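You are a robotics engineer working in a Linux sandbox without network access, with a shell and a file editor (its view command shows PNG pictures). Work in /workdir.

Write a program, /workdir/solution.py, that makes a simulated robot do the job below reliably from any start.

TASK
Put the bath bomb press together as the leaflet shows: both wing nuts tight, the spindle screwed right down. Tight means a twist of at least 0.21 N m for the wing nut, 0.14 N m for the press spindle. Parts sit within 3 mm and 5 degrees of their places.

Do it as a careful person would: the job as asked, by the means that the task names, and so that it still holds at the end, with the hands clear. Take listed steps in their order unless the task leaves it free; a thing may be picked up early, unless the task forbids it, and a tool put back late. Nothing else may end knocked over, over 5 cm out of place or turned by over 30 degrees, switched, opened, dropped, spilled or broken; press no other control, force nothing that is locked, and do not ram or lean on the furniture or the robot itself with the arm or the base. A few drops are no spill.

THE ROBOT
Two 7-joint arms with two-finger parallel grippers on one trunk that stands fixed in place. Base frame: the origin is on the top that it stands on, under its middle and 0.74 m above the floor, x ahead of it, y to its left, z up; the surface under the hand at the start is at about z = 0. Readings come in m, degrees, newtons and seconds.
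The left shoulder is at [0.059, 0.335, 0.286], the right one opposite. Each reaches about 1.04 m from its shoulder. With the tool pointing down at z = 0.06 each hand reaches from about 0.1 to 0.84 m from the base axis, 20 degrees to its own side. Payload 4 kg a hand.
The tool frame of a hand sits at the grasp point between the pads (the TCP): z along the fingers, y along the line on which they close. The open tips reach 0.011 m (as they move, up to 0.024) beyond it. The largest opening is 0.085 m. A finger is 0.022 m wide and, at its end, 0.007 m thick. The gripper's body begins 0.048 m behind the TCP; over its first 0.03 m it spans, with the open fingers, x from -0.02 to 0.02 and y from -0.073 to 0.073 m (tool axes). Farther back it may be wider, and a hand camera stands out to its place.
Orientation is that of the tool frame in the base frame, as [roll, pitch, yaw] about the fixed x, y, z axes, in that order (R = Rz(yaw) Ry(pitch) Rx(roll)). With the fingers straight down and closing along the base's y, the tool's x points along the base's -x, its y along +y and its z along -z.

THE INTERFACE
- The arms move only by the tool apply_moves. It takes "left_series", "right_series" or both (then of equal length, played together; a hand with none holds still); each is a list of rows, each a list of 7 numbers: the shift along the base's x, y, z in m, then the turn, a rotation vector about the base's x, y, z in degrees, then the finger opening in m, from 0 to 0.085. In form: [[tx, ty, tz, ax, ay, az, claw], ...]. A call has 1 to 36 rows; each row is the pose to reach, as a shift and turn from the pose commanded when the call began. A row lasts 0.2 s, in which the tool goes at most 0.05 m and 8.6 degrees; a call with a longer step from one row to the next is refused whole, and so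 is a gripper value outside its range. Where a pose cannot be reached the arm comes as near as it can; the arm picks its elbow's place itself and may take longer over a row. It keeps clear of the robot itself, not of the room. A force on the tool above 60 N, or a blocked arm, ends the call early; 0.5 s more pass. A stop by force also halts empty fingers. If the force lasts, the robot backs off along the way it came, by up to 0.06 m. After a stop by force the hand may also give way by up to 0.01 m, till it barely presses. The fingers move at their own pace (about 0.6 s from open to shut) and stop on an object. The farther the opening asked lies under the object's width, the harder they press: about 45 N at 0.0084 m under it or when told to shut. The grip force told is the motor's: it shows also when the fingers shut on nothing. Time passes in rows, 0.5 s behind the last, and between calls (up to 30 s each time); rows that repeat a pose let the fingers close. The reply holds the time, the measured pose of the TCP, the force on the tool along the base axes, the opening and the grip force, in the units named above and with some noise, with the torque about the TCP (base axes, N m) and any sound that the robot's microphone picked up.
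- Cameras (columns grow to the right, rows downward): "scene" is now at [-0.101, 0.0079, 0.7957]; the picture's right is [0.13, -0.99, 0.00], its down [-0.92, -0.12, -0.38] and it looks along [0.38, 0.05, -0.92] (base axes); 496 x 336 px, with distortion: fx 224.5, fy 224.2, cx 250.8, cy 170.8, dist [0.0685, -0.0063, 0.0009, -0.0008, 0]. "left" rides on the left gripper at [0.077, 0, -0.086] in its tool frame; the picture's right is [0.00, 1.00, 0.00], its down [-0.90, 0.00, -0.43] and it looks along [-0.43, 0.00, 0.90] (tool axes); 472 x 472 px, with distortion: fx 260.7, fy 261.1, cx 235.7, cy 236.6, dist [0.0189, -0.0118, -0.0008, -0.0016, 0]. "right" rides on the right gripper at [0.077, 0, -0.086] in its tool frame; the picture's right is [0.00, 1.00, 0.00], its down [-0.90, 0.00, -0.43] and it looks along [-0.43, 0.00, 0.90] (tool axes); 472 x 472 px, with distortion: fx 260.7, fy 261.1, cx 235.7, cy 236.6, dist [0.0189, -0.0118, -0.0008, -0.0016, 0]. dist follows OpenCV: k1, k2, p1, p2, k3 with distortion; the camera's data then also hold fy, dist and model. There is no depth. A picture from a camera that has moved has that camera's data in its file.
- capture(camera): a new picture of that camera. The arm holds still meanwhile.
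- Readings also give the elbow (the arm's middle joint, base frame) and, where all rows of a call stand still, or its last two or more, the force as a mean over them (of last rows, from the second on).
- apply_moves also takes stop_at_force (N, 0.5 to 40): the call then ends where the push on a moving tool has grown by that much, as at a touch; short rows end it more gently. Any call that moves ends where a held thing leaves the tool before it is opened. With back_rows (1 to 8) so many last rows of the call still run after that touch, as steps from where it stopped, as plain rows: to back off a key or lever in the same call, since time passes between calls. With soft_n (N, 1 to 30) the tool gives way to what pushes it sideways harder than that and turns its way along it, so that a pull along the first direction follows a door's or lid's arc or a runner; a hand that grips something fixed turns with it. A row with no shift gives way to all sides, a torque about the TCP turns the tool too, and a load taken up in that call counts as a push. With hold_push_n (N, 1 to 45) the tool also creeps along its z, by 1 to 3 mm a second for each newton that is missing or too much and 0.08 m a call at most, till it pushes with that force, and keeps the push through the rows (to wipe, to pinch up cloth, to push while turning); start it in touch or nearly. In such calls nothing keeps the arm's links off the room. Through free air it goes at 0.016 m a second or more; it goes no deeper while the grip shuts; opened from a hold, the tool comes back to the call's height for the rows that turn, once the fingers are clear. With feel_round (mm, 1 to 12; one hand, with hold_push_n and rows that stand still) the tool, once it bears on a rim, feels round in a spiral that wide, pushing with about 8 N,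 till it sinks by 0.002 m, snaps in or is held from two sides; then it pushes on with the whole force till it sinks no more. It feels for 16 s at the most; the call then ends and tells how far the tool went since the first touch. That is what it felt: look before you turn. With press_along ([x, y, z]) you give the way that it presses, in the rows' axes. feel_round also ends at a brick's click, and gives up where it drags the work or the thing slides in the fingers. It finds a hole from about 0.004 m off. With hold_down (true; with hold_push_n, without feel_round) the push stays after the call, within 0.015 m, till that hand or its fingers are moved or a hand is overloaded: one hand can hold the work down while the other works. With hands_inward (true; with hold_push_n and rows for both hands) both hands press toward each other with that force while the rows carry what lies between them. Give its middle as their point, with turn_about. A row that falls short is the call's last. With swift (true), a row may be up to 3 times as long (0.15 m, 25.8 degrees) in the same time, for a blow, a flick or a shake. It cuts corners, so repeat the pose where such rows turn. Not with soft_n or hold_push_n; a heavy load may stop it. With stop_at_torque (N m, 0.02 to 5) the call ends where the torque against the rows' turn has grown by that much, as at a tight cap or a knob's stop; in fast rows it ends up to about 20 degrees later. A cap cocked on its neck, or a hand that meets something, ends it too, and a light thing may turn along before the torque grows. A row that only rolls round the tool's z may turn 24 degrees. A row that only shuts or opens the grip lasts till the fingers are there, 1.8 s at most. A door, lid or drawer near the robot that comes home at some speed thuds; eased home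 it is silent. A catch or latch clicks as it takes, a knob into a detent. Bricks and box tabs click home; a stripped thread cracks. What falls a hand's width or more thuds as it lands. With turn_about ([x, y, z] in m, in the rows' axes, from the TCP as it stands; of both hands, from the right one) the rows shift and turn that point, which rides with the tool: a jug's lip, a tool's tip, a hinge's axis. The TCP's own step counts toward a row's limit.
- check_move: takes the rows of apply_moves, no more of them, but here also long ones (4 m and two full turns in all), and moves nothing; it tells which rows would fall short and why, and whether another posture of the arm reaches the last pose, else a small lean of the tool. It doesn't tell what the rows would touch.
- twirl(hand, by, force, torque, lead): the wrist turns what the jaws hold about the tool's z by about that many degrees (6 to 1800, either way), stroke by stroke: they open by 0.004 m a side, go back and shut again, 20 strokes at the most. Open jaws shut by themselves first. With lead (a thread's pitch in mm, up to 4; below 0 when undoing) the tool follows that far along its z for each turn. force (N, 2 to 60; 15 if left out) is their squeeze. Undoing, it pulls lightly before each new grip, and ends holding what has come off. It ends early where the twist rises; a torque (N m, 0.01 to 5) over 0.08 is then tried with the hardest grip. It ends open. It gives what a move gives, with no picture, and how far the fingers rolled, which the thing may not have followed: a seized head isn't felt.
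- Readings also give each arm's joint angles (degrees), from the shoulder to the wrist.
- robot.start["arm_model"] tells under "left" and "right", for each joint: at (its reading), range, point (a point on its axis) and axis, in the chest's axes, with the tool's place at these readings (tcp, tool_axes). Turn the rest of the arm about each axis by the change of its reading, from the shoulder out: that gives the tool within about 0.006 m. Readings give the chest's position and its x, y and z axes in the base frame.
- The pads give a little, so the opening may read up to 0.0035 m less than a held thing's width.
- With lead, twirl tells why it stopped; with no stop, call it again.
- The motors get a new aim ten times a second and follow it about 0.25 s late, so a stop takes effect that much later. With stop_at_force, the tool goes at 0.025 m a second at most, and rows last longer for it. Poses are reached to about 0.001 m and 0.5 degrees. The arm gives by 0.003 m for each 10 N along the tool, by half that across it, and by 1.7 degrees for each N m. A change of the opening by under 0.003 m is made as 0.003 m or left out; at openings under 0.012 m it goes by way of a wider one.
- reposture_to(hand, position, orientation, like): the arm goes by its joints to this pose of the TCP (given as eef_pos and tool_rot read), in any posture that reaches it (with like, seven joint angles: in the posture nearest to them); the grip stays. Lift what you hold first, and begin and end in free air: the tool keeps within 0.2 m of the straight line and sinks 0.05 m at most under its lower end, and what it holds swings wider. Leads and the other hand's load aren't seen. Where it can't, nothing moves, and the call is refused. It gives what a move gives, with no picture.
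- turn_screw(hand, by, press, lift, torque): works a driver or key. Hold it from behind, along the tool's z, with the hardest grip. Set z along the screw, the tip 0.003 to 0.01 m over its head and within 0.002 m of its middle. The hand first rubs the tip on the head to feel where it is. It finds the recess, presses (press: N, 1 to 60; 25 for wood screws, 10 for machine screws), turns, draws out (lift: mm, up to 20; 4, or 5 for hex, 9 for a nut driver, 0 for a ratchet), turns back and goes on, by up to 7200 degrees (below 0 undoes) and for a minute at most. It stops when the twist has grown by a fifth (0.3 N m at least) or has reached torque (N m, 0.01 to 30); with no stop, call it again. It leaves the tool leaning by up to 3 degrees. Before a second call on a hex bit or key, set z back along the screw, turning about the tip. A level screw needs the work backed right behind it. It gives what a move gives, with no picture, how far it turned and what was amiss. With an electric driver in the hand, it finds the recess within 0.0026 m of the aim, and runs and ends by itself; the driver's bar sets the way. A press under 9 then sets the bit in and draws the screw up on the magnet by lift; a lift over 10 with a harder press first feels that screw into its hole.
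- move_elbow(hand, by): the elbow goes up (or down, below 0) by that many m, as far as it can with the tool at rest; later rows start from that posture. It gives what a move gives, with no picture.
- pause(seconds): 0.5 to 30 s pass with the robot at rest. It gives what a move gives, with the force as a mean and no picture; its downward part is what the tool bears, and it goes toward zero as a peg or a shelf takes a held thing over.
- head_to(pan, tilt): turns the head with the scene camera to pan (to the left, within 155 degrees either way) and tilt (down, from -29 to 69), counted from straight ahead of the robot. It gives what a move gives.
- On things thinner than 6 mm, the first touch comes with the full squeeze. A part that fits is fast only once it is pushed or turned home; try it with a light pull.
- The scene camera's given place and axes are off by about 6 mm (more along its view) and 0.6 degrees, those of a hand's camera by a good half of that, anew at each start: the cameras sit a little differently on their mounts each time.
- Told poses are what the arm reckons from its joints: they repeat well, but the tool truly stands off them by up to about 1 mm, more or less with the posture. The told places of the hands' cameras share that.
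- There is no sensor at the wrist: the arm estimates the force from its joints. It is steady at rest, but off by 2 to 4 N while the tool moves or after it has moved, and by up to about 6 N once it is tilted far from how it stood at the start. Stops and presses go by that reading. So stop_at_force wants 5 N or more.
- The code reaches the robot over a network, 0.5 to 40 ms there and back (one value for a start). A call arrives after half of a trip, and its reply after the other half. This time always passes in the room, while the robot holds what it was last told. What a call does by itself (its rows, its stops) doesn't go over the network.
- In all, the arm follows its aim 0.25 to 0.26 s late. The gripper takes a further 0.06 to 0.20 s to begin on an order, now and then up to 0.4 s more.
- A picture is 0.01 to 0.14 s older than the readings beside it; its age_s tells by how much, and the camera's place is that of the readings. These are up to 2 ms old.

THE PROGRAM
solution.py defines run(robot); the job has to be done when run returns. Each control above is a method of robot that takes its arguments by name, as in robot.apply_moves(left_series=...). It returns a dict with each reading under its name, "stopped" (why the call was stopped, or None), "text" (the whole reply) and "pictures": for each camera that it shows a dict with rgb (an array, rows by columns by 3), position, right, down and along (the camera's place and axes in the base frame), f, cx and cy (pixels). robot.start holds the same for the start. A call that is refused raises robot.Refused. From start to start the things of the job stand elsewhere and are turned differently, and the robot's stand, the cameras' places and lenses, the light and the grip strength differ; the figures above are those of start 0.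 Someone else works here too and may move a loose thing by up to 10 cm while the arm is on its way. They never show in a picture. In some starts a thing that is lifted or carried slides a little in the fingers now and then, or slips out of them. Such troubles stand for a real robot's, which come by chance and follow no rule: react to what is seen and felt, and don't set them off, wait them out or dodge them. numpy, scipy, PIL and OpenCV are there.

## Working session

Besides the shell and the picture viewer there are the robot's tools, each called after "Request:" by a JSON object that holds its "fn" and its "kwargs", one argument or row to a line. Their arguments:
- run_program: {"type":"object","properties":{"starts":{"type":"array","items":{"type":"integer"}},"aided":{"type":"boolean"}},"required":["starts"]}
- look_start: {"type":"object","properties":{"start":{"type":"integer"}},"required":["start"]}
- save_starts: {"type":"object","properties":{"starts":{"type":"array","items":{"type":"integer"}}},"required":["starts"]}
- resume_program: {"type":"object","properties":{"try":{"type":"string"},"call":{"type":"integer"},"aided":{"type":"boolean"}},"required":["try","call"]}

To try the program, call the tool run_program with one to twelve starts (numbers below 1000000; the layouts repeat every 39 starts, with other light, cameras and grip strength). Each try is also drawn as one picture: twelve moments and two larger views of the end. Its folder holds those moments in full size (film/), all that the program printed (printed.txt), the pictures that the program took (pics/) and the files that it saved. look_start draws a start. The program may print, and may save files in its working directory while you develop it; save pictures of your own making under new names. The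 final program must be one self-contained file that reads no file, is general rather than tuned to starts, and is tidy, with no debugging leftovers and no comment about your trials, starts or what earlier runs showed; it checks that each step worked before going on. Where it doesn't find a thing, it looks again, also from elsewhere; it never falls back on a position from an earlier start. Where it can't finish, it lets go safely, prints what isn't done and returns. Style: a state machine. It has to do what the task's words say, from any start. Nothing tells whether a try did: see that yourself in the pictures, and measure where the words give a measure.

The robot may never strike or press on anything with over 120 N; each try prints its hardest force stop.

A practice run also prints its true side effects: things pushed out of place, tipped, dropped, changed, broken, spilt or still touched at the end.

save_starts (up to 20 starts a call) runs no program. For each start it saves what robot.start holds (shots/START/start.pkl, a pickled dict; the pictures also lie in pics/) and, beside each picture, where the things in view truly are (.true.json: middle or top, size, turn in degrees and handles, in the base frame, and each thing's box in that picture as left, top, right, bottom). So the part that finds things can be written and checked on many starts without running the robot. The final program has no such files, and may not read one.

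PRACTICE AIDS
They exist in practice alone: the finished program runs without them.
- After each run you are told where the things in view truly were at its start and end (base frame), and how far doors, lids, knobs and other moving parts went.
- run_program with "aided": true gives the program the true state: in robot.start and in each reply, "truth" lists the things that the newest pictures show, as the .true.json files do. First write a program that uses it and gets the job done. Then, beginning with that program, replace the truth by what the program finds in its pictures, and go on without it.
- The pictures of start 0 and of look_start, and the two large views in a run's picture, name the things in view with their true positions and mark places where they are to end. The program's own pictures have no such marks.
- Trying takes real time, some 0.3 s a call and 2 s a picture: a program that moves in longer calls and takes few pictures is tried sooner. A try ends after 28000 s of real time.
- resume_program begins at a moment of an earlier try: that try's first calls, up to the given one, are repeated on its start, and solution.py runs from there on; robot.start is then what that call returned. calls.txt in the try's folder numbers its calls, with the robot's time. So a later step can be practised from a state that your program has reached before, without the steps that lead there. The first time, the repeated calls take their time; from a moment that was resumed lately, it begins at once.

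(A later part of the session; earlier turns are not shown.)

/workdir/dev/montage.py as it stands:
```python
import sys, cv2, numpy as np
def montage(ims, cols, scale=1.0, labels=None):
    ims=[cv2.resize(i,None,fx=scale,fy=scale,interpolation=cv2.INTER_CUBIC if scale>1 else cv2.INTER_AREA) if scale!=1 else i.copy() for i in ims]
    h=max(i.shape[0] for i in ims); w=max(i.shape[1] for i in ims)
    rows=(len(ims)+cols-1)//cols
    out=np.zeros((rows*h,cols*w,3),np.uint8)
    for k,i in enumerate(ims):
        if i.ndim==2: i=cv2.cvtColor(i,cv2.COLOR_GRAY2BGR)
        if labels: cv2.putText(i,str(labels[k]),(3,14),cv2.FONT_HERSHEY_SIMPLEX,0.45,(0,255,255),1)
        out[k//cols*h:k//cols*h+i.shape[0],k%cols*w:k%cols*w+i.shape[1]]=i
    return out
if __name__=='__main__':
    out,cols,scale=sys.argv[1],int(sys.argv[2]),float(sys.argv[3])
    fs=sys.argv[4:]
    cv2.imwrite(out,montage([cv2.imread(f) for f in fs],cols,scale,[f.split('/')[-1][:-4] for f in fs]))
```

```bash
cd /workdir; cat src/60_scene.py src/70_plans.py
```

```text
# ---------------------------------------------------------------- what stands where

TABLE = box((-1000, 2000), (-1500, 1500), (-100, 0))
TRUNK = [cylinder(48, 0, 110), cylinder(35, 110, 900), cylinder(52, 0, 340, 59, 335), cylinder(52, 0, 340, 59, -335)]
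WORKSPACE = ((80, -520), (620, 660))
FLAT = (6, 6, 1.5, 0.3, 0.3, 4)
LOOSE = (5, 5, 4, 8, 8, 10)


class Thing:
    def __init__(self, name, shape):
        self.name, self.shape, self.pose = name, shape, None

    @property
    def solids(self):
        return [] if self.pose is None else self.shape.at(self.pose)

    @property
    def middle(self):
        return carry(self.pose, self.shape.middle)


class Part(Thing):
    def __init__(self, name):
        super().__init__(name, KINDS[name].shape)
        self.kind, self.in_press = KINDS[name], False

    def squared(self, p):
        """Of the poses that look like p, the most upright; a round part's y comes to lie level."""
        if self.kind.flips and p[2, 2] < 0:
            p = p @ about(self.shape.middle, X * 180)
        if self.kind.period == 0 and tilt_of(p) > 0.1:
            p = p @ spun(Z * math.degrees(math.atan2(p[2, 1], p[2, 0])))
        return p


class Scene:
    def __init__(self):
        self.base, self.leaflet = Thing("base", BASE), Thing("leaflet", LEAFLET)
        self.bar_board, self.die_board = Thing("bar board", BAR_BOARD), Thing("die board", DIE_BOARD)
        self.parts = [Part(name) for name, _ in STEPS]

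    def solids(self, without=None):
        things = [self.base, self.leaflet, self.bar_board, self.die_board, *self.parts]
        return [TABLE, *TRUNK, *(s for thing in things if thing is not without for s in thing.solids)]

    def screens(self, thing, reach=260.0):
        """The solids near a thing that may hide it."""
        return [s for s in self.solids(thing)[1:] if s.distance(thing.middle) < reach]

    def put_base(self, p):
        """Sets the base's pose; what sits in the press goes with it."""
        for part in self.parts:
            if part.in_press:
                part.pose = p @ inverse(self.base.pose) @ part.pose
        self.base.pose = p

    def judge(self, thing, start, views, spread, reaches=(4, 3, 2, 1.5)):
        """Fits a thing; gives how well the views bear it out, and its pose."""
        others = [s for s in self.solids(thing)[1:] if s.distance(carry(start, thing.shape.middle)) < 200]
        found = fit(thing.shape, start, views, spread, reaches, others)
        return found.support * thing.shape.colour_match(found.pose, views, others), found.pose

    def best(self, thing, search, poses, spread, taken):
        judged = [self.judge(thing, guess, search.views, spread)
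                  for guess in search.guesses(thing.shape, poses, 4, taken)]
        return max(judged, key=lambda j: j[0], default=(0.0, None))

    def find_base(self, search):
        merit, p = self.best(self.base, search, rests(BASE, [(0, 0)], [0], 180), FLAT, self.leaflet.solids)
        if merit > 0.2:
            if self.base.pose is not None and p[:3, 0] @ self.base.pose[:3, 0] < 0:
                p = p @ spun(Z * 180)
            self.put_base(p)
        return merit > 0.2

    def find_part(self, part, search):
        kind = part.kind
        taken = [*TRUNK, *self.leaflet.solids]
        for other in self.parts:
            if other is not part and other.pose is not None:
                taken += [Solid(s.frame, s.half, s.is_round) for s in other.solids]
        merit, p = self.best(part, search, rests(kind.shape, kind.usual, kind.floors, kind.period), LOOSE, taken)
        if merit < 0.18 and kind.fallen:
            fallen = self.best(part, search, rests(kind.shape, kind.fallen, kind.floors, kind.period), LOOSE, taken)
            merit, p = max((merit, p), fallen, key=lambda j: j[0])
        part.pose = part.squared(p) if merit > 0.13 else None
        return part.pose is not None

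    def read(self, views):
        """Finds everything that is not in the press yet, the surest things first."""
        if self.leaflet.pose is None:
            search = Search(views, (380, -300), (680, 420), TRUNK)
            facing = [spun(Z * yaw) for yaw in range(-120, -59, 2)]
            merit, p = self.best(self.leaflet, search, facing, FLAT, [])
            self.leaflet.pose = p if merit > 0.1 else None
        search = Search(views, *WORKSPACE, TRUNK + self.leaflet.solids)
        self.find_base(search)
        loose = [part for part in self.parts if not part.in_press]
        for part in loose:
            part.pose = None
        order = ("cross bar", "platen", "sleeve", "spindle", "riser ring", "upper die", "lower die", "spring", "wing nut")
        for part in sorted(loose, key=lambda part: order.index(part.name)):
            self.find_part(part, search)
        self.bar_board.pose = self.die_board.pose = None
        for board, period in ((self.bar_board, 360), (self.die_board, 180)):
            merit, p = self.best(board, search, rests(board.shape, [(0, 0)], [0], period), FLAT, self.bar_board.solids)
            board.pose = p if merit > 0.15 else None
        if self.die_board.pose is not None:
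            springs = [part.pose[:3, 3] for part in loose if part.name == "spring" and part.pose is not None]
            self.die_board.pose = min(
                (self.die_board.pose, self.die_board.pose @ spun(Z * 180)),
                key=lambda p: sum(clearance(foot[None], DIE_BOARD.at(p)[1:]) for foot in springs) - p[0, 1])
# ---------------------------------------------------------------- planning grasps

LEAST_GAP = 3.5
MOST_LEAN = 62.0
STANDOFF = 75.0


class Site(typing.NamedTuple):
    """Where a part is to be set down."""
    pose: np.ndarray
    depth: float = 0.0  # how far it slides down into its place
    period: float = 0.0  # the turn after which it fits again, 0 if any turn will do
    in_press: bool = False
    stroke: float = 0.0  # how far the hand must be able to turn it clockwise there
    lean: float = MOST_LEAN  # how far the hand may lean there
    tilt: float = 0.5  # and how far the part, to allow for that


class Grasps(typing.NamedTuple):
    """Tool poses that take a part in the same way."""
    cost: float
    width: float
    spare: float  # how far the tool may be raised
    pose: np.ndarray  # the part's
    tools: list


class Plan(typing.NamedTuple):
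    cost: float
    arm: Arm
    grasps: Grasps
    tool: np.ndarray
    opening: float
    site: Site


def backed(tool, distance):
    return tool @ pose(-Z * distance)


def lean_of(tool):
    return 180 - tilt_of(tool)


def lean_cost(lean):
    return lean / 6 + (lean / 30) ** 2


def crowding(arm, tools, opening, solids):
    """A cost for how tight it is for the hand and the joints at the poses, the last the deepest."""
    slack = arm.slack(tools, solids)
    if slack < 0:
        return math.inf
    gap = 18.0
    for tool in (shifted(tools[-1], 10 * Z), *tools[:-1]):
        gap = hand_gap(tool, opening, solids, gap)
        if gap < LEAST_GAP:
            return math.inf
    if hand_gap(tools[-1], opening, solids, LEAST_GAP) < LEAST_GAP - 0.1:
        return math.inf
    return ((18 - gap) / 6) ** 2 + (max(0.0, 25 - slack) / 14) ** 2


def berth(arm, shape, held, width, site, solids, good_enough=0.0):
    """The cheapest way to turn a held part at a site: its cost and the part's pose."""
    lean = lean_and_yaw(inverse(held))[0]
    excess = np.linalg.norm(lean) - site.lean
    lie = spun(-unit(lean) * (max(excess, 0) if site.tilt > 1 else 0))
    lie[:3, 3] = -np.r_[carry(lie, shape.middle)[:2], carry(lie, shape.skin)[:, 2].min()]
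    places = [site.pose @ spun(Z * spin) @ lie for spin in np.arange(0, 360, site.period or 20)]
    best = (math.inf, None)
    for place in sorted(places, key=lambda place: apart(place @ inverse(held), arm.pose)[1]):
        tool = place @ inverse(held)
        cost = apart(tool, arm.pose)[1] / 300
        if best[0] < max(cost, good_enough):
            break
        above = shifted(tool, Z * (site.depth + 45))
        if site.stroke:
            tools = [about(place[:3, 3], -Z * by) @ tool for by in np.linspace(site.stroke, 0, 7)]
            tools.insert(-1, above)
        else:
            tools = [above, shifted(tool, Z * (site.depth / 2 + 10)), backed(tool, 35), tool]
        best = min(best, (cost + crowding(arm, tools, width + 10, solids), place), key=lambda b: b[0])
    return best


def pick_poses(part, p, grip, pitch):
    """Tool poses that take a part at pose p from above or from a slant, with level fingers if it lies."""
    lying = 45 < tilt_of(p) < 135
    for yaw in (0, 180) if lying and not part.kind.period else grip.yaws:
        tool = p @ grip.tool(yaw, pitch)
        if abs(tool[2, 1]) < 0.45:
            if lying:
                level = swing_onto(tool[:3, 1], unit(tool[:3, 1] * [1, 1, 0]))
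                lower = abs(tool[2, 1]) * grip.width / 2
                tool = shifted(about(carry(p, Z * grip.height), turn_of(level)) @ tool, -Z * lower)
            if lean_of(tool) < MOST_LEAN:
                yield tool


def true_grasps(part, site):
    """Grasps by a part's own grips that allow for the leans of a site."""
    poses = [part.pose]
    if part.kind.flips and tilt_of(part.pose) > 60:
        poses.append(part.pose @ about(part.shape.middle, X * 180))
    for p, (rank, grip), pitch in itertools.product(poses, enumerate(part.kind.grips), np.arange(-172.5, 181, 7.5)):
        tools = list(pick_poses(part, p, grip, pitch)) if abs(pitch) <= site.lean + site.tilt else []
        if tools:
            cost = 2 * rank + lean_cost(min(map(lean_of, tools))) + lean_cost(min(abs(pitch), site.lean))
            yield Grasps(cost, grip.width, grip.spare, p, tools)


def rough_grasps(part):
    """Grasps from above across any two facing sides of a part, good for moving it as it lies."""
    for yaw, offset in itertools.product(range(0, 180, 15), range(-30, 31, 5)):
        frame = pose(part.middle, pointing_down(yaw)) @ pose(X * offset)
        points = carry(inverse(frame) @ part.pose, part.shape.skin)
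        points = points[np.abs(points[:, 0]) < 11.5]
        if len(points) < len(part.shape.skin) / 12:
            continue
        low, high = points[:, 1].min(), points[:, 1].max()
        a, b = points[points[:, 1] < low + 1.2], points[points[:, 1] > high - 1.2]
        askew = np.maximum(np.maximum(a.min(0) - b.max(0), b.min(0) - a.max(0)), 0)[::2].max() / (high - low)
        on_edge = min(a[:, 0].max(), b[:, 0].max(), -a[:, 0].min(), -b[:, 0].min()) < -8
        if 8 < high - low < 66 and askew < 0.3 and not on_edge:
            tips = max(a[:, 2].min(), b[:, 2].min()) + 10
            for lean in (0, 12, -12):
                tool = backed(frame @ pose((0, (low + high) / 2, tips), turn(Y * lean)), tip_reach(high - low))
                yield Grasps(abs(offset) / 6 + 15 * askew + lean_cost(abs(lean)), high - low, 8, part.pose,
                             [tool, tool @ spun(Z * 180)])


def best_pick(arm, shape, grasps, solids):
    """Of tool poses round a part, the one with the most room: its cost, itself and the opening."""
    best, own = (math.inf, None, None), shape.at(grasps.pose)
    for tool in sorted(grasps.tools, key=lambda tool: apart(tool, arm.pose)[1]):
        least, raised = apart(tool, arm.pose)[1] / 400, 0.0
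        if least >= best[0] or arm.slack([tool]) < 0:
            continue
        while raised <= grasps.spare:
            lack = LEAST_GAP - min(hand_gap(shifted(tool, Z * raised), grasps.width, solids, LEAST_GAP),
                                   hand_gap(shifted(tool, Z * raised), grasps.width + 5, own, LEAST_GAP + 1) - 1)
            if lack < 0.05:
                break
            raised += max(lack, 0.2)
        else:
            continue
        tool = shifted(tool, Z * raised)
        way = [shifted(tool, 60 * Z), backed(tool, STANDOFF), backed(tool, 40), tool]
        for extra, room in ((0.0, 16), (1.5, 9), (4.0, 5)):
            cost = least + extra + 6 * raised / grasps.spare
            if cost < best[0]:
                cost += crowding(arm, way, grasps.width + room, solids)
                best = min(best, (cost, tool, grasps.width + room), key=lambda b: b[0])
    return best


def plan_grasp(arms, part, choices, sites, solids):
    """The cheapest of the grasps that also lets the part be set down at one of the sites; or None."""
    options = [(grasps.cost + max(0.0, np.linalg.norm((part.middle - arm.chain.shoulder)[:2]) - 400) / 80, arm, grasps)
               for grasps in choices for arm in arms]
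    best = Plan(math.inf, *[None] * 5)
    for least, arm, grasps in sorted(options, key=lambda option: option[0]):
        if least + 2 >= best.cost:
            break
        cost, tool, opening = best_pick(arm, part.shape, grasps, solids)
        for site in sites:
            if least + cost + 1 < best.cost:
                held = inverse(tool) @ grasps.pose
                total = least + cost + berth(arm, part.shape, held, grasps.width, site, solids, 2.0)[0]
                best = min(best, Plan(total, arm, grasps, tool, opening, site), key=lambda plan: plan.cost)
    return best if best.arm else None


def in_sight(arm, tool, point, solids):
    eye = carry(tool, arm.mount[:3, 3])
    return clearance(np.linspace(eye, point + 30 * unit(eye - point), 20), solids, 8) > 5


def lookouts(arm, point, solids, distances=(85, 125, 180)):
    """Up to two poses from which the hand's camera sees a point from different sides."""
    options = []
    for yaw, lean, distance in itertools.product(range(0, 360, 30), (0, 20, -20, 40, -40), distances):
        tool = backed(pose(point, pointing_down(yaw) @ turn(Y * lean)), distance)
        options.append((distance / 30 + abs(lean) / 15, tool))
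    chosen, sights = [], []
    for _ in range(2):
        last = chosen[0] if chosen else arm.pose
        for _, tool in sorted(options, key=lambda option: option[0] + apart(option[1], last)[1] / 90):
            sight = unit(carry(tool, arm.mount[:3, 3]) - point)
            if (all(sight @ other < 0.87 for other in sights) and arm.slack([tool], solids) > 3
                    and hand_gap(tool, FULL_OPENING, solids) > 20 and in_sight(arm, tool, point, solids)):
                chosen.append(tool)
                sights.append(sight)
                break
    return chosen


def vantage(arm, tool, point, opening, solids, load=None):
    """A pose from which the camera sees a point from another side than it does from the given one."""
    for lift, swing in itertools.product((0, 40, 90, 150), (65, -65, 40, -40, 100, -100)):
        p = shifted(about(point, Z * swing) @ tool, Z * lift)
        if (arm.slack([p, tool], solids) >= 0 and hand_gap(p, opening, solids) >= 15
                and in_sight(arm, p, point, solids) and (load is None or clearance(carry(p, load), solids) > 10)):
            return p
    return shifted(tool, 70 * Z)


def free_spots(scene, part, arm):
    """Places on the bare table between the boards' ends, with room round them and in easy reach."""
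    across = [board.middle[1] for board in (scene.bar_board, scene.base, scene.die_board) if board.pose is not None]
    grid = np.stack(np.meshgrid(np.arange(160, 540, 20), np.arange(min(across) - 200, max(across) + 140, 20), [4.0]),
                    -1).reshape(-1, 3)
    room = np.min([solid.distance(grid) for solid in scene.solids(part)[1:]], 0)
    reach = np.linalg.norm((grid - arm.chain.shoulder)[:, :2], axis=1)
    merit = np.minimum(room, 90) - np.linalg.norm(grid - part.middle, axis=1) / 10 - np.maximum(320 - reach, 0)
    merit[(room < np.abs(part.shape.skin - part.shape.middle).max() + 18) | (reach < 285) | (reach > 560)] = -math.inf
    spots = []
    while len(spots) < 3 and merit.max() > -math.inf:
        spots.append(grid[merit.argmax()] * [1, 1, 0])
        merit[np.linalg.norm(grid - spots[-1], axis=1) < 80] = -math.inf
    return spots
```

```bash
cd /workdir; cat src/80_job.py dev/devtools.py dev/build.py dev/looks.py dev/e6.py
```

```text
# ---------------------------------------------------------------- the job, as a state machine

IN_HAND = (2.0, 0.3, 2.0, 0.6, 3.0, 0.6)
IN_PRESS = (1.5, 1.5, 1.5, 1.0, 1.0, 1.0)


class Job:
    """Each state is a method that returns the next state."""

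    def __init__(self, robot):
        self.rig, self.scene = Rig(robot), Scene()
        self.step, self.setbacks = 0, 0
        self.part = self.plan = self.held = self.place = None

    def run(self):
        state = self.survey
        while state:
            try:
                state = self.enter(state)
            except Setback as setback:
                state = self.recover(setback)

    def enter(self, state):
        return state()

    def note(self, *words):
        pass

    @property
    def arm(self):
        return self.plan.arm

    def obstacles(self, arm, without=None):
        return self.scene.solids(without) + self.rig.other(arm).solids

    def go(self, arm, goal, then=()):
        """Takes an arm to a pose, once the other one is out of the way."""
        other = self.rig.other(arm)
        if apart(other.pose, other.home)[0] > 20:
            other.travel(other.home, self.obstacles(other))
        if self.held is None:
            arm.travel(goal, self.obstacles(arm), then)
        else:
            arm.travel(goal, self.obstacles(arm, self.part), then, carry(self.held, self.part.shape.skin))

    def press_site(self):
        name, x = STEPS[self.step]
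        kind = KINDS[name]
        if kind.twist:
            return Site(self.scene.base.pose @ pose((x, 0, kind.entry)), 0, 0, True, 180 if name == "wing nut" else 120, 0)
        return Site(self.scene.base.pose @ pose((x, 0, kind.seat)), kind.entry - kind.seat, kind.period, True)

    def guide(self):
        """The thing that the held part is to be lined up with."""
        if not self.plan.site.in_press:
            return self.scene.bar_board if self.plan.site.depth else None
        name = {"sleeve": "lower die", "upper die": "sleeve", "spindle": "cross bar"}.get(self.part.name)
        return next((part for part in self.scene.parts if part.name == name), self.scene.base)

    def make_plan(self, arms):
        """Plans to take the part to the press or, where that cannot be, to stand it up or lay it clear first."""
        part, solids = self.part, self.scene.solids(self.part)
        spots = [pose(spot) for arm in arms for spot in free_spots(self.scene, part, arm)]
        choices = [[self.press_site()]]
        if part.name != "spindle":
            choices.append([Site(p, tilt=28.5 if part.name == "wing nut" else 0.5) for p in spots])
        elif self.scene.bar_board.pose is not None:
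            choices.append([Site(self.scene.bar_board.pose @ pose((*BLOCK, BLOCK_TOP - 32)), 32)])
        for sites in filter(None, choices):
            plan = plan_grasp(arms, part, true_grasps(part, sites[0]), sites, solids)
            if plan:
                return plan
        sites = [Site(p, lean=0, tilt=180) for p in spots]
        return plan_grasp(arms, part, [*true_grasps(part, Site(None, tilt=180)), *rough_grasps(part)], sites, solids)

    # -- states

    def survey(self):
        """Looks over the table from above with both hands."""
        skyline = [box((-1000, 2000), (-1500, 1500), (-100, 285)), *TRUNK]
        for arm in sorted(self.rig.arms, key=lambda arm: -arm.outward * arm.pose[1, 3]):
            arm.move(shifted(arm.pose, Z * max(0.0, 330 - arm.pose[2, 3])), 40)
            arm.travel(arm.home, skyline + self.rig.other(arm).solids)
        views = []
        for arm in self.rig.arms:
            snaps = []
            for x, y, yaw in ((330, 410, 50), (360, 250, 0), (330, 90, -50), (300, 50, -140)):
                arm.travel(pose((x, 20 + arm.outward * y, 330), pointing_down(arm.outward * yaw)),
                           skyline + self.rig.other(arm).solids)
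                snaps.append(arm.snap())
            arm.travel(arm.home, skyline + self.rig.other(arm).solids)
            arm.calibrate(snaps)
            views += map(arm.view, snaps)
        self.scene.read(views)
        return self.choose

    def choose(self):
        if self.step == len(STEPS):
            return None
        name = STEPS[self.step][0]
        loose = [p for p in self.scene.parts if p.name == name and not p.in_press and p.pose is not None]
        if not loose:
            raise Setback(f"the {name} is not in sight")
        self.part = min(loose, key=lambda part: tilt_of(part.pose))
        return self.locate

    def locate(self):
        """Looks at the part closely from two sides."""
        part = self.part
        self.plan = self.make_plan(self.rig.arms)
        if self.plan is None:
            raise Setback(f"there is no way to take the {part.name}")
        arm, standoff = self.arm, backed(self.plan.tool, STANDOFF)
        arm.opening, views = self.plan.opening, []
        for p in (vantage(arm, standoff, part.middle, arm.opening, self.obstacles(arm, part)), standoff):
            self.go(arm, p)
            views.append(arm.view())
        merit, p = self.scene.judge(part, part.pose, views, LOOSE, (9, 6, 4, 2.5, 1.5, 1.5))
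        self.note("seen", merit, part.pose, p, views)
        if merit < 0.15:
            raise Setback(f"the {part.name} is not where it was")
        part.pose = part.squared(p)
        return self.grasp

    def grasp(self):
        part = self.part
        plan = plan_grasp([self.arm], part, [self.plan.site], self.scene.solids(part))
        if plan is None:
            raise Setback(f"there is no way to take the {part.name}")
        self.plan, arm, tool = plan, plan.arm, plan.tool
        arm.opening = plan.opening
        standoff = backed(tool, STANDOFF)
        if apart(arm.pose, standoff)[0] > 12 or apart(arm.pose, standoff)[1] > 6:
            self.go(arm, standoff, [tool])
        arm.move(backed(tool, 45), 12)
        if arm.play(line(arm.pose, tool, 5.0), stop_at_force=9):
            raise Setback(f"the hand met something on its way to the {part.name}")
        arm.settle(tool)
        self.held = inverse(arm.pose) @ part.pose
        self.held[1, 3] -= carry(self.held, Z * plan.grip.height)[1]
        arm.set_opening(plan.grasps.width - 10)
        self.note("gripped", arm.width)
        self.check_grip()
        arm.move(shifted(arm.pose, Z * (36 if part.name in ("spring", "spindle") else 18)), 5)
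        self.check_grip()
        return self.carry

    def check_grip(self):
        if not -5 < self.arm.width - self.plan.grasps.width < 2.5:
            raise Setback(f"the {self.part.name} is not in the fingers")

    def carry(self):
        """Brings the part over its site and measures both from two places."""
        arm, part, site = self.arm, self.part, self.plan.site
        solids = self.obstacles(arm, part)
        _, place = berth(arm, part.shape, self.held, self.plan.grasps.width, site, solids)
        if place is None:
            raise Setback(f"there is no way to set the {part.name} down")
        seat = place @ inverse(self.held)
        hover = shifted(seat, Z * (site.depth + 12))
        entry = shifted(place, Z * site.depth)[:3, 3]
        load = carry(self.held, part.shape.skin)
        guide, views, tools = self.guide(), [], []
        stops = [hover] if guide is None else [vantage(arm, shifted(hover, 22 * Z), entry, arm.width, solids, load), hover]
        for p in stops:
            self.go(arm, p, [seat] if p is hover else [])
            self.check_grip()
            views.append(arm.view())
            tools.append(arm.pose)
        self.measure_held(views, tools)
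        if guide is not None:
            for view, tool in zip(views, tools):
                view.blinds += part.shape.at(tool @ self.held)
            place = self.measure_site(guide, views, place)
        self.place = place
        return self.insert

    def measure_held(self, views, tools):
        views = [view.moved(inverse(tool)) for view, tool in zip(views, tools)]
        found = fit(self.part.shape, self.held, views, IN_HAND, (5, 3, 2, 1.5, 1.5))
        self.note("held", found.support, self.held, found.pose, views)
        self.held = found.pose

    def measure_site(self, guide, views, place):
        """Moves a place along with the thing that guides the part, as the views show it."""
        scene, before = self.scene, guide.pose
        part, part.pose = self.part, None
        if guide is scene.bar_board:
            found = fit(BLOCK_FACE, guide.pose, views, (3, 3, 1.5, 0.3, 0.3, 1), (8, 5, 3, 2, 1.5))
            self.note("block", found.support, guide.pose, found.pose, views)
            guide.pose = found.pose
            return guide.pose @ inverse(before) @ place
        base = scene.base.pose
        found = fit(BASE, base, views, (3, 3, 1.5, 0.2, 0.2, 1.5), (6, 4, 2.5, 1.5, 1.5), scene.screens(scene.base))
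        self.note("base", found.support, base, found.pose, views)
        scene.put_base(found.pose)
        place = found.pose @ inverse(base) @ place
        if guide is not scene.base:
            found = fit(guide.shape, guide.pose, views, (1, 1, 0.5, 0.3, 0.3, 0.3), (2.5, 1.5, 1.5), scene.screens(guide))
            self.note("guide", found.support, guide.pose, found.pose, views)
            guide.pose = found.pose
            top = carry(guide.pose, Z * guide.shape.skin[:, 2].max())
            place[:2, 3] += (top - carry(place, Z * self.plan.site.depth))[:2]
        return place

    def insert(self):
        """Lowers the part into its place, gently."""
        arm, site = self.arm, self.plan.site
        seat = self.place @ inverse(self.held)
        hover = shifted(seat, self.place[:3, 2] * (site.depth + 3))
        arm.move(hover, 8)
        arm.settle(hover)
        rows = line(hover, shifted(seat, self.place[:3, 2] * max(site.depth - 8, 0)), 1.5)
        stopped = arm.play(rows + line(rows[-1], shifted(seat, -Z * (4 if site.stroke else 1)), 4.0), stop_at_force=7)
        short = (arm.pose @ self.held)[2, 3] - self.place[2, 3]
        self.note("inserted", stopped, short, (arm.pose - seat)[:2, 3], arm.reading("force"))
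        self.check_grip()
        if short > 2.5:
            raise Setback(f"the {self.part.name} did not go home")
        return self.screw if site.stroke else self.release

    def screw(self):
        return None

    def release(self):
        arm, part = self.arm, self.part
        part.pose, part.in_press = part.squared(self.place), self.plan.site.in_press
        arm.set_opening(self.plan.grasps.width + 10)
        self.held = None
        arm.move(backed(arm.pose, 35), 8)
        return self.verify if part.in_press else self.locate

    def verify(self):
        """Sees that the part sits in its place."""
        arm, part, scene = self.arm, self.part, self.scene
        solids = self.obstacles(arm)
        above = shifted(arm.pose, 45 * Z)
        views = []
        for p in (above, vantage(arm, above, part.middle, arm.opening, solids)):
            self.go(arm, p)
            views.append(arm.view())
        found = fit(BASE, scene.base.pose, views, (2, 2, 1, 0.2, 0.2, 1), (4, 2.5, 1.5, 1.5), scene.screens(scene.base))
        self.note("base", found.support, scene.base.pose, found.pose, views)
        scene.put_base(found.pose)
        merit, p = scene.judge(part, part.pose, views, IN_PRESS, (5, 3, 2, 1.5, 1.5))
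        self.note("seen", merit, part.pose, p, views)
        part.pose = p
        self.step += 1
        return self.choose

    def recover(self, setback):
        print("Not done:", setback)


def run(robot):
    Job(robot).run()
import pickle, time, os, sys, traceback
np.set_printoptions(precision=2,suppress=True,linewidth=200)
_print=print
def print(*a,**k):
    if not os.path.exists('log.pkl'): return _print(*a,**k)
    with open('dev.txt','a') as f: _print(*a,file=f)
NAMES={'base':'press base','leaflet':'leaflet','bar board':'bar and nut board','die board':'die and spring board','riser ring':'riser ring','lower die':'lower die','sleeve':'mould sleeve','upper die':'upper die','spring':'return spring','platen':'press platen','cross bar':'cross bar','wing nut':'wing nut','spindle':'press spindle'}
class Recorder:
    """dev only: streams every reply to log.pkl"""
    def __init__(s, robot, n=0):
        s.robot=robot; s.Refused=robot.Refused; s.n=n; s.start=robot.start; s.f=open('log.pkl','wb'); s.truth=robot.start.get('truth'); s.pics=[]
        pickle.dump(('start',{},s.start,n),s.f)
    def __getattr__(s,name):
        def f(**kw):
            s.n+=1
            try: r=getattr(s.robot,name)(**kw)
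            except s.Refused as e: r=str(e); print('    REFUSED',name,r[:200])
            pickle.dump((name,kw,r,s.n),s.f); s.f.flush()
            if isinstance(r,str): raise s.Refused(r)
            if name=='capture': s.truth=r.get('truth'); s.pics.append(s.n)
            elif name=='check_move':
                if 'short' in r['text']: print('    CHECK',s.n,r['text'][r['text'].find('(row'):][:130].replace('(1 is at the shoulder)',''))
            elif r.get('stopped') and not VERBOSE_OFF: print('    stop',s.n,str(r['stopped'])[:140])
            if 'sound' in r and r['sound']: print('    SOUND',s.n,r['sound'])
            if name=='reposture_to': print('    DETOUR')
            return r
        return f
VERBOSE_OFF=False
def find(truth,name): return [t for t in truth or [] if t['name']==name]
def devdraw(view,items,size=300,others=()):
    im=np.clip(view.rgb[:,:,::-1]*175,0,255).astype(np.uint8)
    pts=[view.project(sh.outline(p,view,others)[0]) for sh,p in items]
    a=np.concatenate(pts+[view.project(items[0][1][:3,3])[None]]); c=(a.min(0)+a.max(0))/2; crop=int(np.clip((a.max(0)-a.min(0)).max()*1.25,70,472))
    x0,y0=np.clip(c-crop/2,0,view.size-crop).astype(int); S=size/crop
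    im=cv2.resize(im[y0:y0+crop,x0:x0+crop],(size,size),interpolation=cv2.INTER_CUBIC)
    for k,q in enumerate(pts):
        for u in q: cv2.circle(im,tuple(np.round(((u-[x0,y0]+.5)*S-.5)*8).astype(int)),6,[(0,0,255),(0,255,0)][k%2],-1,cv2.LINE_AA,3)
    return im
class DevJob(Job):
    def enter(self,state):
        r=self.rig.robot; name=state.__name__
        print(f"[{r.n} t={self.rig.readings['time_s']:.0f} cpu={time.process_time():.0f}] {self.step} {name} {self.part.name if self.part else ''}",flush=True)
        self.checkpoint(name)
        if getattr(self,'until',None)==(self.step,name): return None
        nxt=state()
        if name=='survey':
            sc=self.scene
            print('   ',[(t.name[:6],None if t.pose is None else (*t.middle.round().astype(int).tolist(),round(tilt_of(t.pose)))) for t in [sc.leaflet,sc.base,sc.bar_board,sc.die_board,*sc.parts]])
        if name=='grasp':
            p=self.plan; print(f'    plan {p.arm.side} cost {p.cost:.1f} w {p.grasps.width:.0f} lean {lean_of(p.tool):.0f} yaw {lean_and_yaw(p.tool)[1]:.0f} press {p.site.in_press}')
        return nxt
    def checkpoint(self,name):
        r=self.rig.robot; self.rig.robot=None; rd=self.rig.readings; self.rig.readings={k:v for k,v in rd.items() if k!='pictures'}
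        class P(pickle.Pickler):
            def persistent_id(s,o):
                if isinstance(o,(Shape,Kind)):
                    for k,v in globals().items():
                        if v is o: return k
                    for k,v in KINDS.items():
                        if v is o: return 'KINDS[%r]'%k
                if isinstance(o,type) and o.__module__==Job.__module__: return o.__name__
        os.makedirs('cp',exist_ok=True)
        try:
            with open(f'cp/{r.n:04d}_{self.step}_{name}.pkl','wb') as f: P(f).dump((name,self.__dict__))
        finally: self.rig.robot=r; self.rig.readings=rd
    def note(self,what,*w):
        if len(w)==4 and isinstance(w[3],list) and isinstance(w[3][0],View):
            merit,a,b,views=w; sh={'base':BASE,'block':BLOCK_FACE,'guide':what=='guide' and self.guide().shape}.get(what) or self.part.shape
            d=carry(b,sh.middle)-carry(a,sh.middle); o=f'    {what} {merit:.2f} moved {d} turned {turn_of(b[:3,:3]@a[:3,:3].T)}'
            if what=='seen':
                T=find(self.rig.robot.truth,NAMES[self.part.name])
                if T: u=min(T,key=lambda u:np.linalg.norm(carry(b,sh.middle)-1000*np.array(u['centre']))); o+=f' | vs truth {carry(b,sh.middle)-1000*np.array(u["centre"])} tilt {tilt_of(b):.1f}/{u["tilt"]}'
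            print(o)
            os.makedirs('fits',exist_ok=True); others=[] if what=='held' else [s for s in self.scene.solids({'base':self.scene.base,'block':self.scene.bar_board,'guide':what=='guide' and self.guide()}.get(what) or self.part)[1:]]
            cv2.imwrite(f'fits/{self.rig.robot.n:04d}_{what}.jpg',np.hstack([devdraw(v,[(sh,b)],others=others) for v in views]))
        else: print('   ',what,*[round(x,2) if isinstance(x,float) else x for x in w])
def load_checkpoint(path):
    class U(pickle.Unpickler):
        def persistent_load(s,k): return eval(k,globals())
    return U(open(path,'rb')).load()
def dev_job(robot,cls=None,resume=None):
    cls=cls or DevJob
    if not resume: job=cls(Recorder(robot)); return job,job.survey
    name,d=load_checkpoint(resume); job=cls.__new__(cls); job.__dict__.update(d)
    job.rig.robot=Recorder(robot,int(os.path.basename(resume)[:4]))
    if 'left_eef_pos' in robot.start: job.rig.readings=robot.start
    return job,getattr(job,name)
def dev_loop(job,state):
    while state:
        try: state=job.enter(state)
        except Setback as e: print('    SETBACK',e); state=job.recover(e)
def run(robot):
    dev_loop(*dev_job(robot))
import sys,glob
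parts=[open(f).read() for f in sorted(glob.glob('/workdir/src/*.py'))]
src='\n\n'.join(parts)
if len(sys.argv)>1:
    src+='\n\n'+open('/workdir/dev/devtools.py').read()
    for f in sys.argv[1:]:
        src+='\n\n'+(open(f).read() if f.endswith('.py') else f)
open('/workdir/solution.py','w').write(src)
exec(open('/workdir/dev/tplan.py').read().split("if __name__")[0])
RUNS={int(p.split('start')[1]):p for p in sorted(glob.glob('/workdir/runs/009*')+glob.glob('/workdir/runs/010*'))}
def surveyed(k):
    d=RUNS[k]; name,st=load_checkpoint(glob.glob(d+'/cp/*surveyed.pkl')[0]); job=Job.__new__(Job); job.__dict__.update(st)
    S={s['i']:s for s in shots(d+'/log.pkl')}; looks={}; T=[]
    for s in S.values():
        for t in s['truth'] or []:
            if not any(t['name']==u['name'] and np.allclose(t['centre'],u['centre'],atol=.003) for u in T): T.append(t)
    def V(s): return job.rig.arms[s['side']=='right'].view((s['pic'],s['tool'],s['width']))
    for i,ns in pickle.load(open(d+'/looks.pkl','rb')): looks[i]=[V(S[n]) for n in ns]
    job.survey_views=[V(s) for s in list(S.values())[:8]]
    return job,looks,T
def nearest(T,th,p=None):
    m=carry(th.pose if p is None else p,th.shape.middle); u=min(find(T,NAMES[th.name]),key=lambda u:np.linalg.norm(m-1000*np.array(u['centre']))); return u,m-1000*np.array(u['centre'])
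def run(robot):
    job,state=dev_job(robot); job.enter(state); job.checkpoint('surveyed')
    r=job.rig.robot; L=[]
    for part in job.scene.parts[::-1]:
        if part.pose is None or part.name in('platen','cross bar','spring'): continue
        arm=job.rig.arms[int(part.middle[1]<130)]; arm.opening=70
        ps=lookouts(arm,part.middle,job.obstacles(arm,part)); n=[]
        try:
            for p in ps:
                job.go(arm,p); arm.snap(); n.append(r.n)
        except Setback as e: print(e)
        L.append((job.scene.parts.index(part),n))
    pickle.dump(L,open('looks.pkl','wb')); print(L,r.n,job.rig.readings['time_s'],time.process_time())
```

```bash
cd /workdir; cat /tmp/t1.py; cat dev/tplan.py; sed -n 1,99p dev/load.py | head -60; nproc; free -g
```

```text
exec(open('/workdir/dev/looks.py').read())
ims=[];lab=[]
for k in RUNS:
    job,looks,T=surveyed(k); sc=job.scene; o=f'{k}: '
    for th in [sc.leaflet,sc.base,sc.bar_board,sc.die_board,*sc.parts]:
        if th.pose is None: o+=f' {th.name}:NONE'; continue
        u,e=nearest(T,th)
        if np.linalg.norm(e[:2])>4 or abs(e[2])>9: o+=f' {th.name}:{e.round()}'
    for i,V in sorted(looks.items()):
        th=sc.parts[i]
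        if not V: o+=f' {th.name}:noviews'; continue
        m,p=sc.judge(th,th.pose,V,LOOSE,(9,6,4,2.5,1.5,1.5)); u,e=nearest(T,th,p)
        o+=f' {th.name[:2]}{m:.2f}'+(f'({e.round(1)},t{tilt_of(p):.0f}/{u["tilt"]})' if np.abs(e).max()>1.6 or abs(tilt_of(p)-u['tilt'])>3 else '')
        if th.name=='wing nut': ims.append(np.hstack([devdraw(v,[(th.shape,p)],150) for v in V])); lab.append(f'{k} {m:.2f}')
    print(o,flush=True)
cv2.imwrite('/tmp/m.png',montage(ims,6,1,lab))
# offline: plan every step of every layout from the true poses
exec(open('/workdir/dev/load.py').read())
class Fake:
    Refused=Exception
    def __init__(s,k): s.start=pickle.load(open(f'/workdir/shots/{k}/start.pkl','rb'))
SIGN=int(os.environ.get('SIGN',1))
def true_job(k):
    job=Job(Fake(k)); sc=job.scene; th=[]
    for f in glob.glob(f'/workdir/shots/{k}/pics/*.true.json'):
        for t in json.load(open(f))['things']:
            if not any(t['name']==u['name'] and np.allclose(t['centre'],u['centre'],atol=.003) for u in th): th.append(t)
    for a in job.rig.arms: a.mount=MOUNT0
    for x in [sc.base,sc.leaflet,sc.bar_board,sc.die_board,*sc.parts]:
        T=find(th,NAMES[x.name])
        if not T: continue
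        t=T[0]; th.remove(t); R=turn(Z*t['yaw'])@turn(X*t['tilt']*SIGN)
        if x.name=='wing nut' and t['tilt']>60 and t['foot_top_z'][1]-t['foot_top_z'][0]>.02: R=R@turn(Z*16)
        p=pose(1000*np.array(t['centre'])-R@x.shape.middle,R)
        low=carry(p,x.shape.skin)[:,2].min(); p[2,3]+=(8 if t['foot_top_z'][0]>.0015 and t['foot_top_z'][0]<.01 else max(0,round(1000*t['foot_top_z'][0])))-low
        x.pose=x.squared(p) if isinstance(x,Part) else p
    return job
if __name__=='__main__':
  for k in map(int,sys.argv[1:]):
    job=true_job(k); o=f'{k}:'; t0=time.time()
    for job.step in range(len(STEPS)):
        try: job.choose()
        except Setback: o+=' ?'; continue
        for rep in range(4):
            p=job.make_plan(job.rig.arms)
            if p is None: o+=f' {job.part.name[:5]}:NONE'; break
            if p.cost>9 or lean_of(p.tool)>20: o+=f' {job.part.name[:5]}:{p.arm.side[0]}{p.cost:.0f}/{lean_of(p.tool):.0f}'+('' if p.site.in_press else '*' if p.site.tilt<100 else '**')
            job.part.pose=p.site.pose if p.site.tilt<100 else berth(p.arm,job.part.shape,inverse(p.tool)@job.part.pose,p.grasps.width,p.site,job.scene.solids(job.part))[1]
            if p.site.in_press: break
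        kind=job.part.kind; job.part.pose=job.scene.base.pose@pose((STEPS[job.step][1],0,kind.seat)); job.part.in_press=True
    print(o,f'{time.time()-t0:.0f}s',flush=True)
import glob,sys,pickle,time
sys.path.insert(0,'/workdir/dev')
from montage import montage
for _f in sorted(glob.glob('/workdir/src/*.py')): exec(compile(open(_f).read(),_f,'exec'),globals())
np.set_printoptions(precision=2,suppress=True,linewidth=200)
import fingers as FG
from scipy.optimize import least_squares
A_=np.arcsin(0.43)
MOUNT0=pose([77,0,-86.5],np.array([[0,1,0],[-np.cos(A_),0,-np.sin(A_)],[-np.sin(A_),0,np.cos(A_)]]).T)
def tool_of(r,h): return pose(1000*np.array(r[h+'_eef_pos']),Rotation.from_euler('xyz',r[h+'_tool_rot'],degrees=True).as_matrix())
def readlog(path):
    f=open(path,'rb'); L=[]
    try:
        while True: L.append(pickle.load(f))
    except (EOFError,pickle.UnpicklingError): pass
    return [(*e,i) for i,e in enumerate(L[0])] if isinstance(L[0],list) else L
def shots(path):
    out=[]
    for n,k,r,i in readlog(path):
        if isinstance(r,dict) and 'left_eef_pos' in r: last=r
        if n=='capture':
            h=k['camera']; out.append(dict(i=i,side=h,pic=r['pictures'][h],tool=tool_of(last,h) if h!='scene' else None,read=last,tag=r.get('tag'),truth=r.get('truth'),width=1000*last.get(h+'_gripper_width',0)))
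    return out
def tpose(t): 
    R=turn(Z*t['yaw']); return pose(1000*np.array(t['centre'])-Z*500*t['size'][2],R)
def draw(view,items,crop=None,S=3,others=(),gain=170):
    im=np.clip(view.rgb[:,:,::-1]*gain,0,255).astype(np.uint8)
    pts=[view.project(sh.outline(p,view,others)[0]) for sh,p in items]
    x0=y0=0
    if crop:
        a=np.concatenate(pts) if sum(map(len,pts)) else view.project(items[0][1][:3,3])[None]
        c=(a.min(0)+a.max(0))/2; x0,y0=np.clip(c-crop/2,0,view.size-crop).astype(int); im=im[y0:y0+crop,x0:x0+crop]
    im=cv2.resize(im,None,fx=S,fy=S,interpolation=cv2.INTER_CUBIC)
    for k,q in enumerate(pts):
        for u in q: cv2.circle(im,tuple(np.round(((u-[x0,y0]+.5)*S-.5)*8).astype(int)),7,[(0,0,255),(0,255,0),(255,0,255),(255,0,0)][k%4],-1,cv2.LINE_AA,3)
    return im
def hand_view(pic,tool,mount,width=85,white=None):
    return View(pic,tool@mount,white_of(pic) if white is None else white,[s.at(tool) for s in finger_solids(width)+BODY_SOLIDS[:2]])
def old_views(names,side,run='005_start0'):
    ds=[pickle.load(open(f'/workdir/runs/{run}/{n}.pkl','rb')) for n in names]
    m,g=true_mount([d['pic'] for d in ds],MOUNT0)
    w=np.median([white_of(d['pic']) for d in ds],0)
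    return [hand_view(d['pic'],told_camera(d['pic'])@inverse(MOUNT0),m,85,w) for d in ds],ds[0]['truth']
def pfit(make,par,P,views,free,spread,reaches=(4,3,2,1.5,1.5),others=(),mountfree=False):
    """fit pose + named shape parameters"""
    par=dict(par); P0=P.copy(); par0=dict(par)
    for reach in reaches:
        J=[];O=[];C=[]
        for v in views:
            sh=make(**par); 
            def allp(sh,P):
                pts,tg=carry(P,sh.edges[:,:3]),sh.edges[:,3:6]@P[:3,:3].T; r=sh.edges[:,6:]
                tw=v.eye-pts; tw-=tg*(tw*tg).sum(1,keepdims=True); ln=np.abs(r)/np.maximum(np.linalg.norm(tw,axis=1,keepdims=True),1e-6)
                pts=pts+np.abs(r)*np.minimum(ln,1)*unit(tw); pts+=r*np.sqrt(np.maximum(1-ln**2,0))*np.cross(tg,unit(tw)); return pts,tg
            pts,tg=allp(sh,P); vis=sh.outline(P,v,others)[0]
            if not len(vis): continue
            m=np.array([(np.abs(vis-q).sum(1)<1e-6).any() for q in pts])
            px,n=v.across(pts[m],tg[m]); off,cl=v.edge_near(px,n,reach,sh.hue)
            cols=[pixel_rates(v,pts[m],n,P[:3,3])]
            for k in free:
2
               total        used        free      shared  buff/cache   available
Mem:               3           0           3           0           0           3
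Swap:              0           0           0
```

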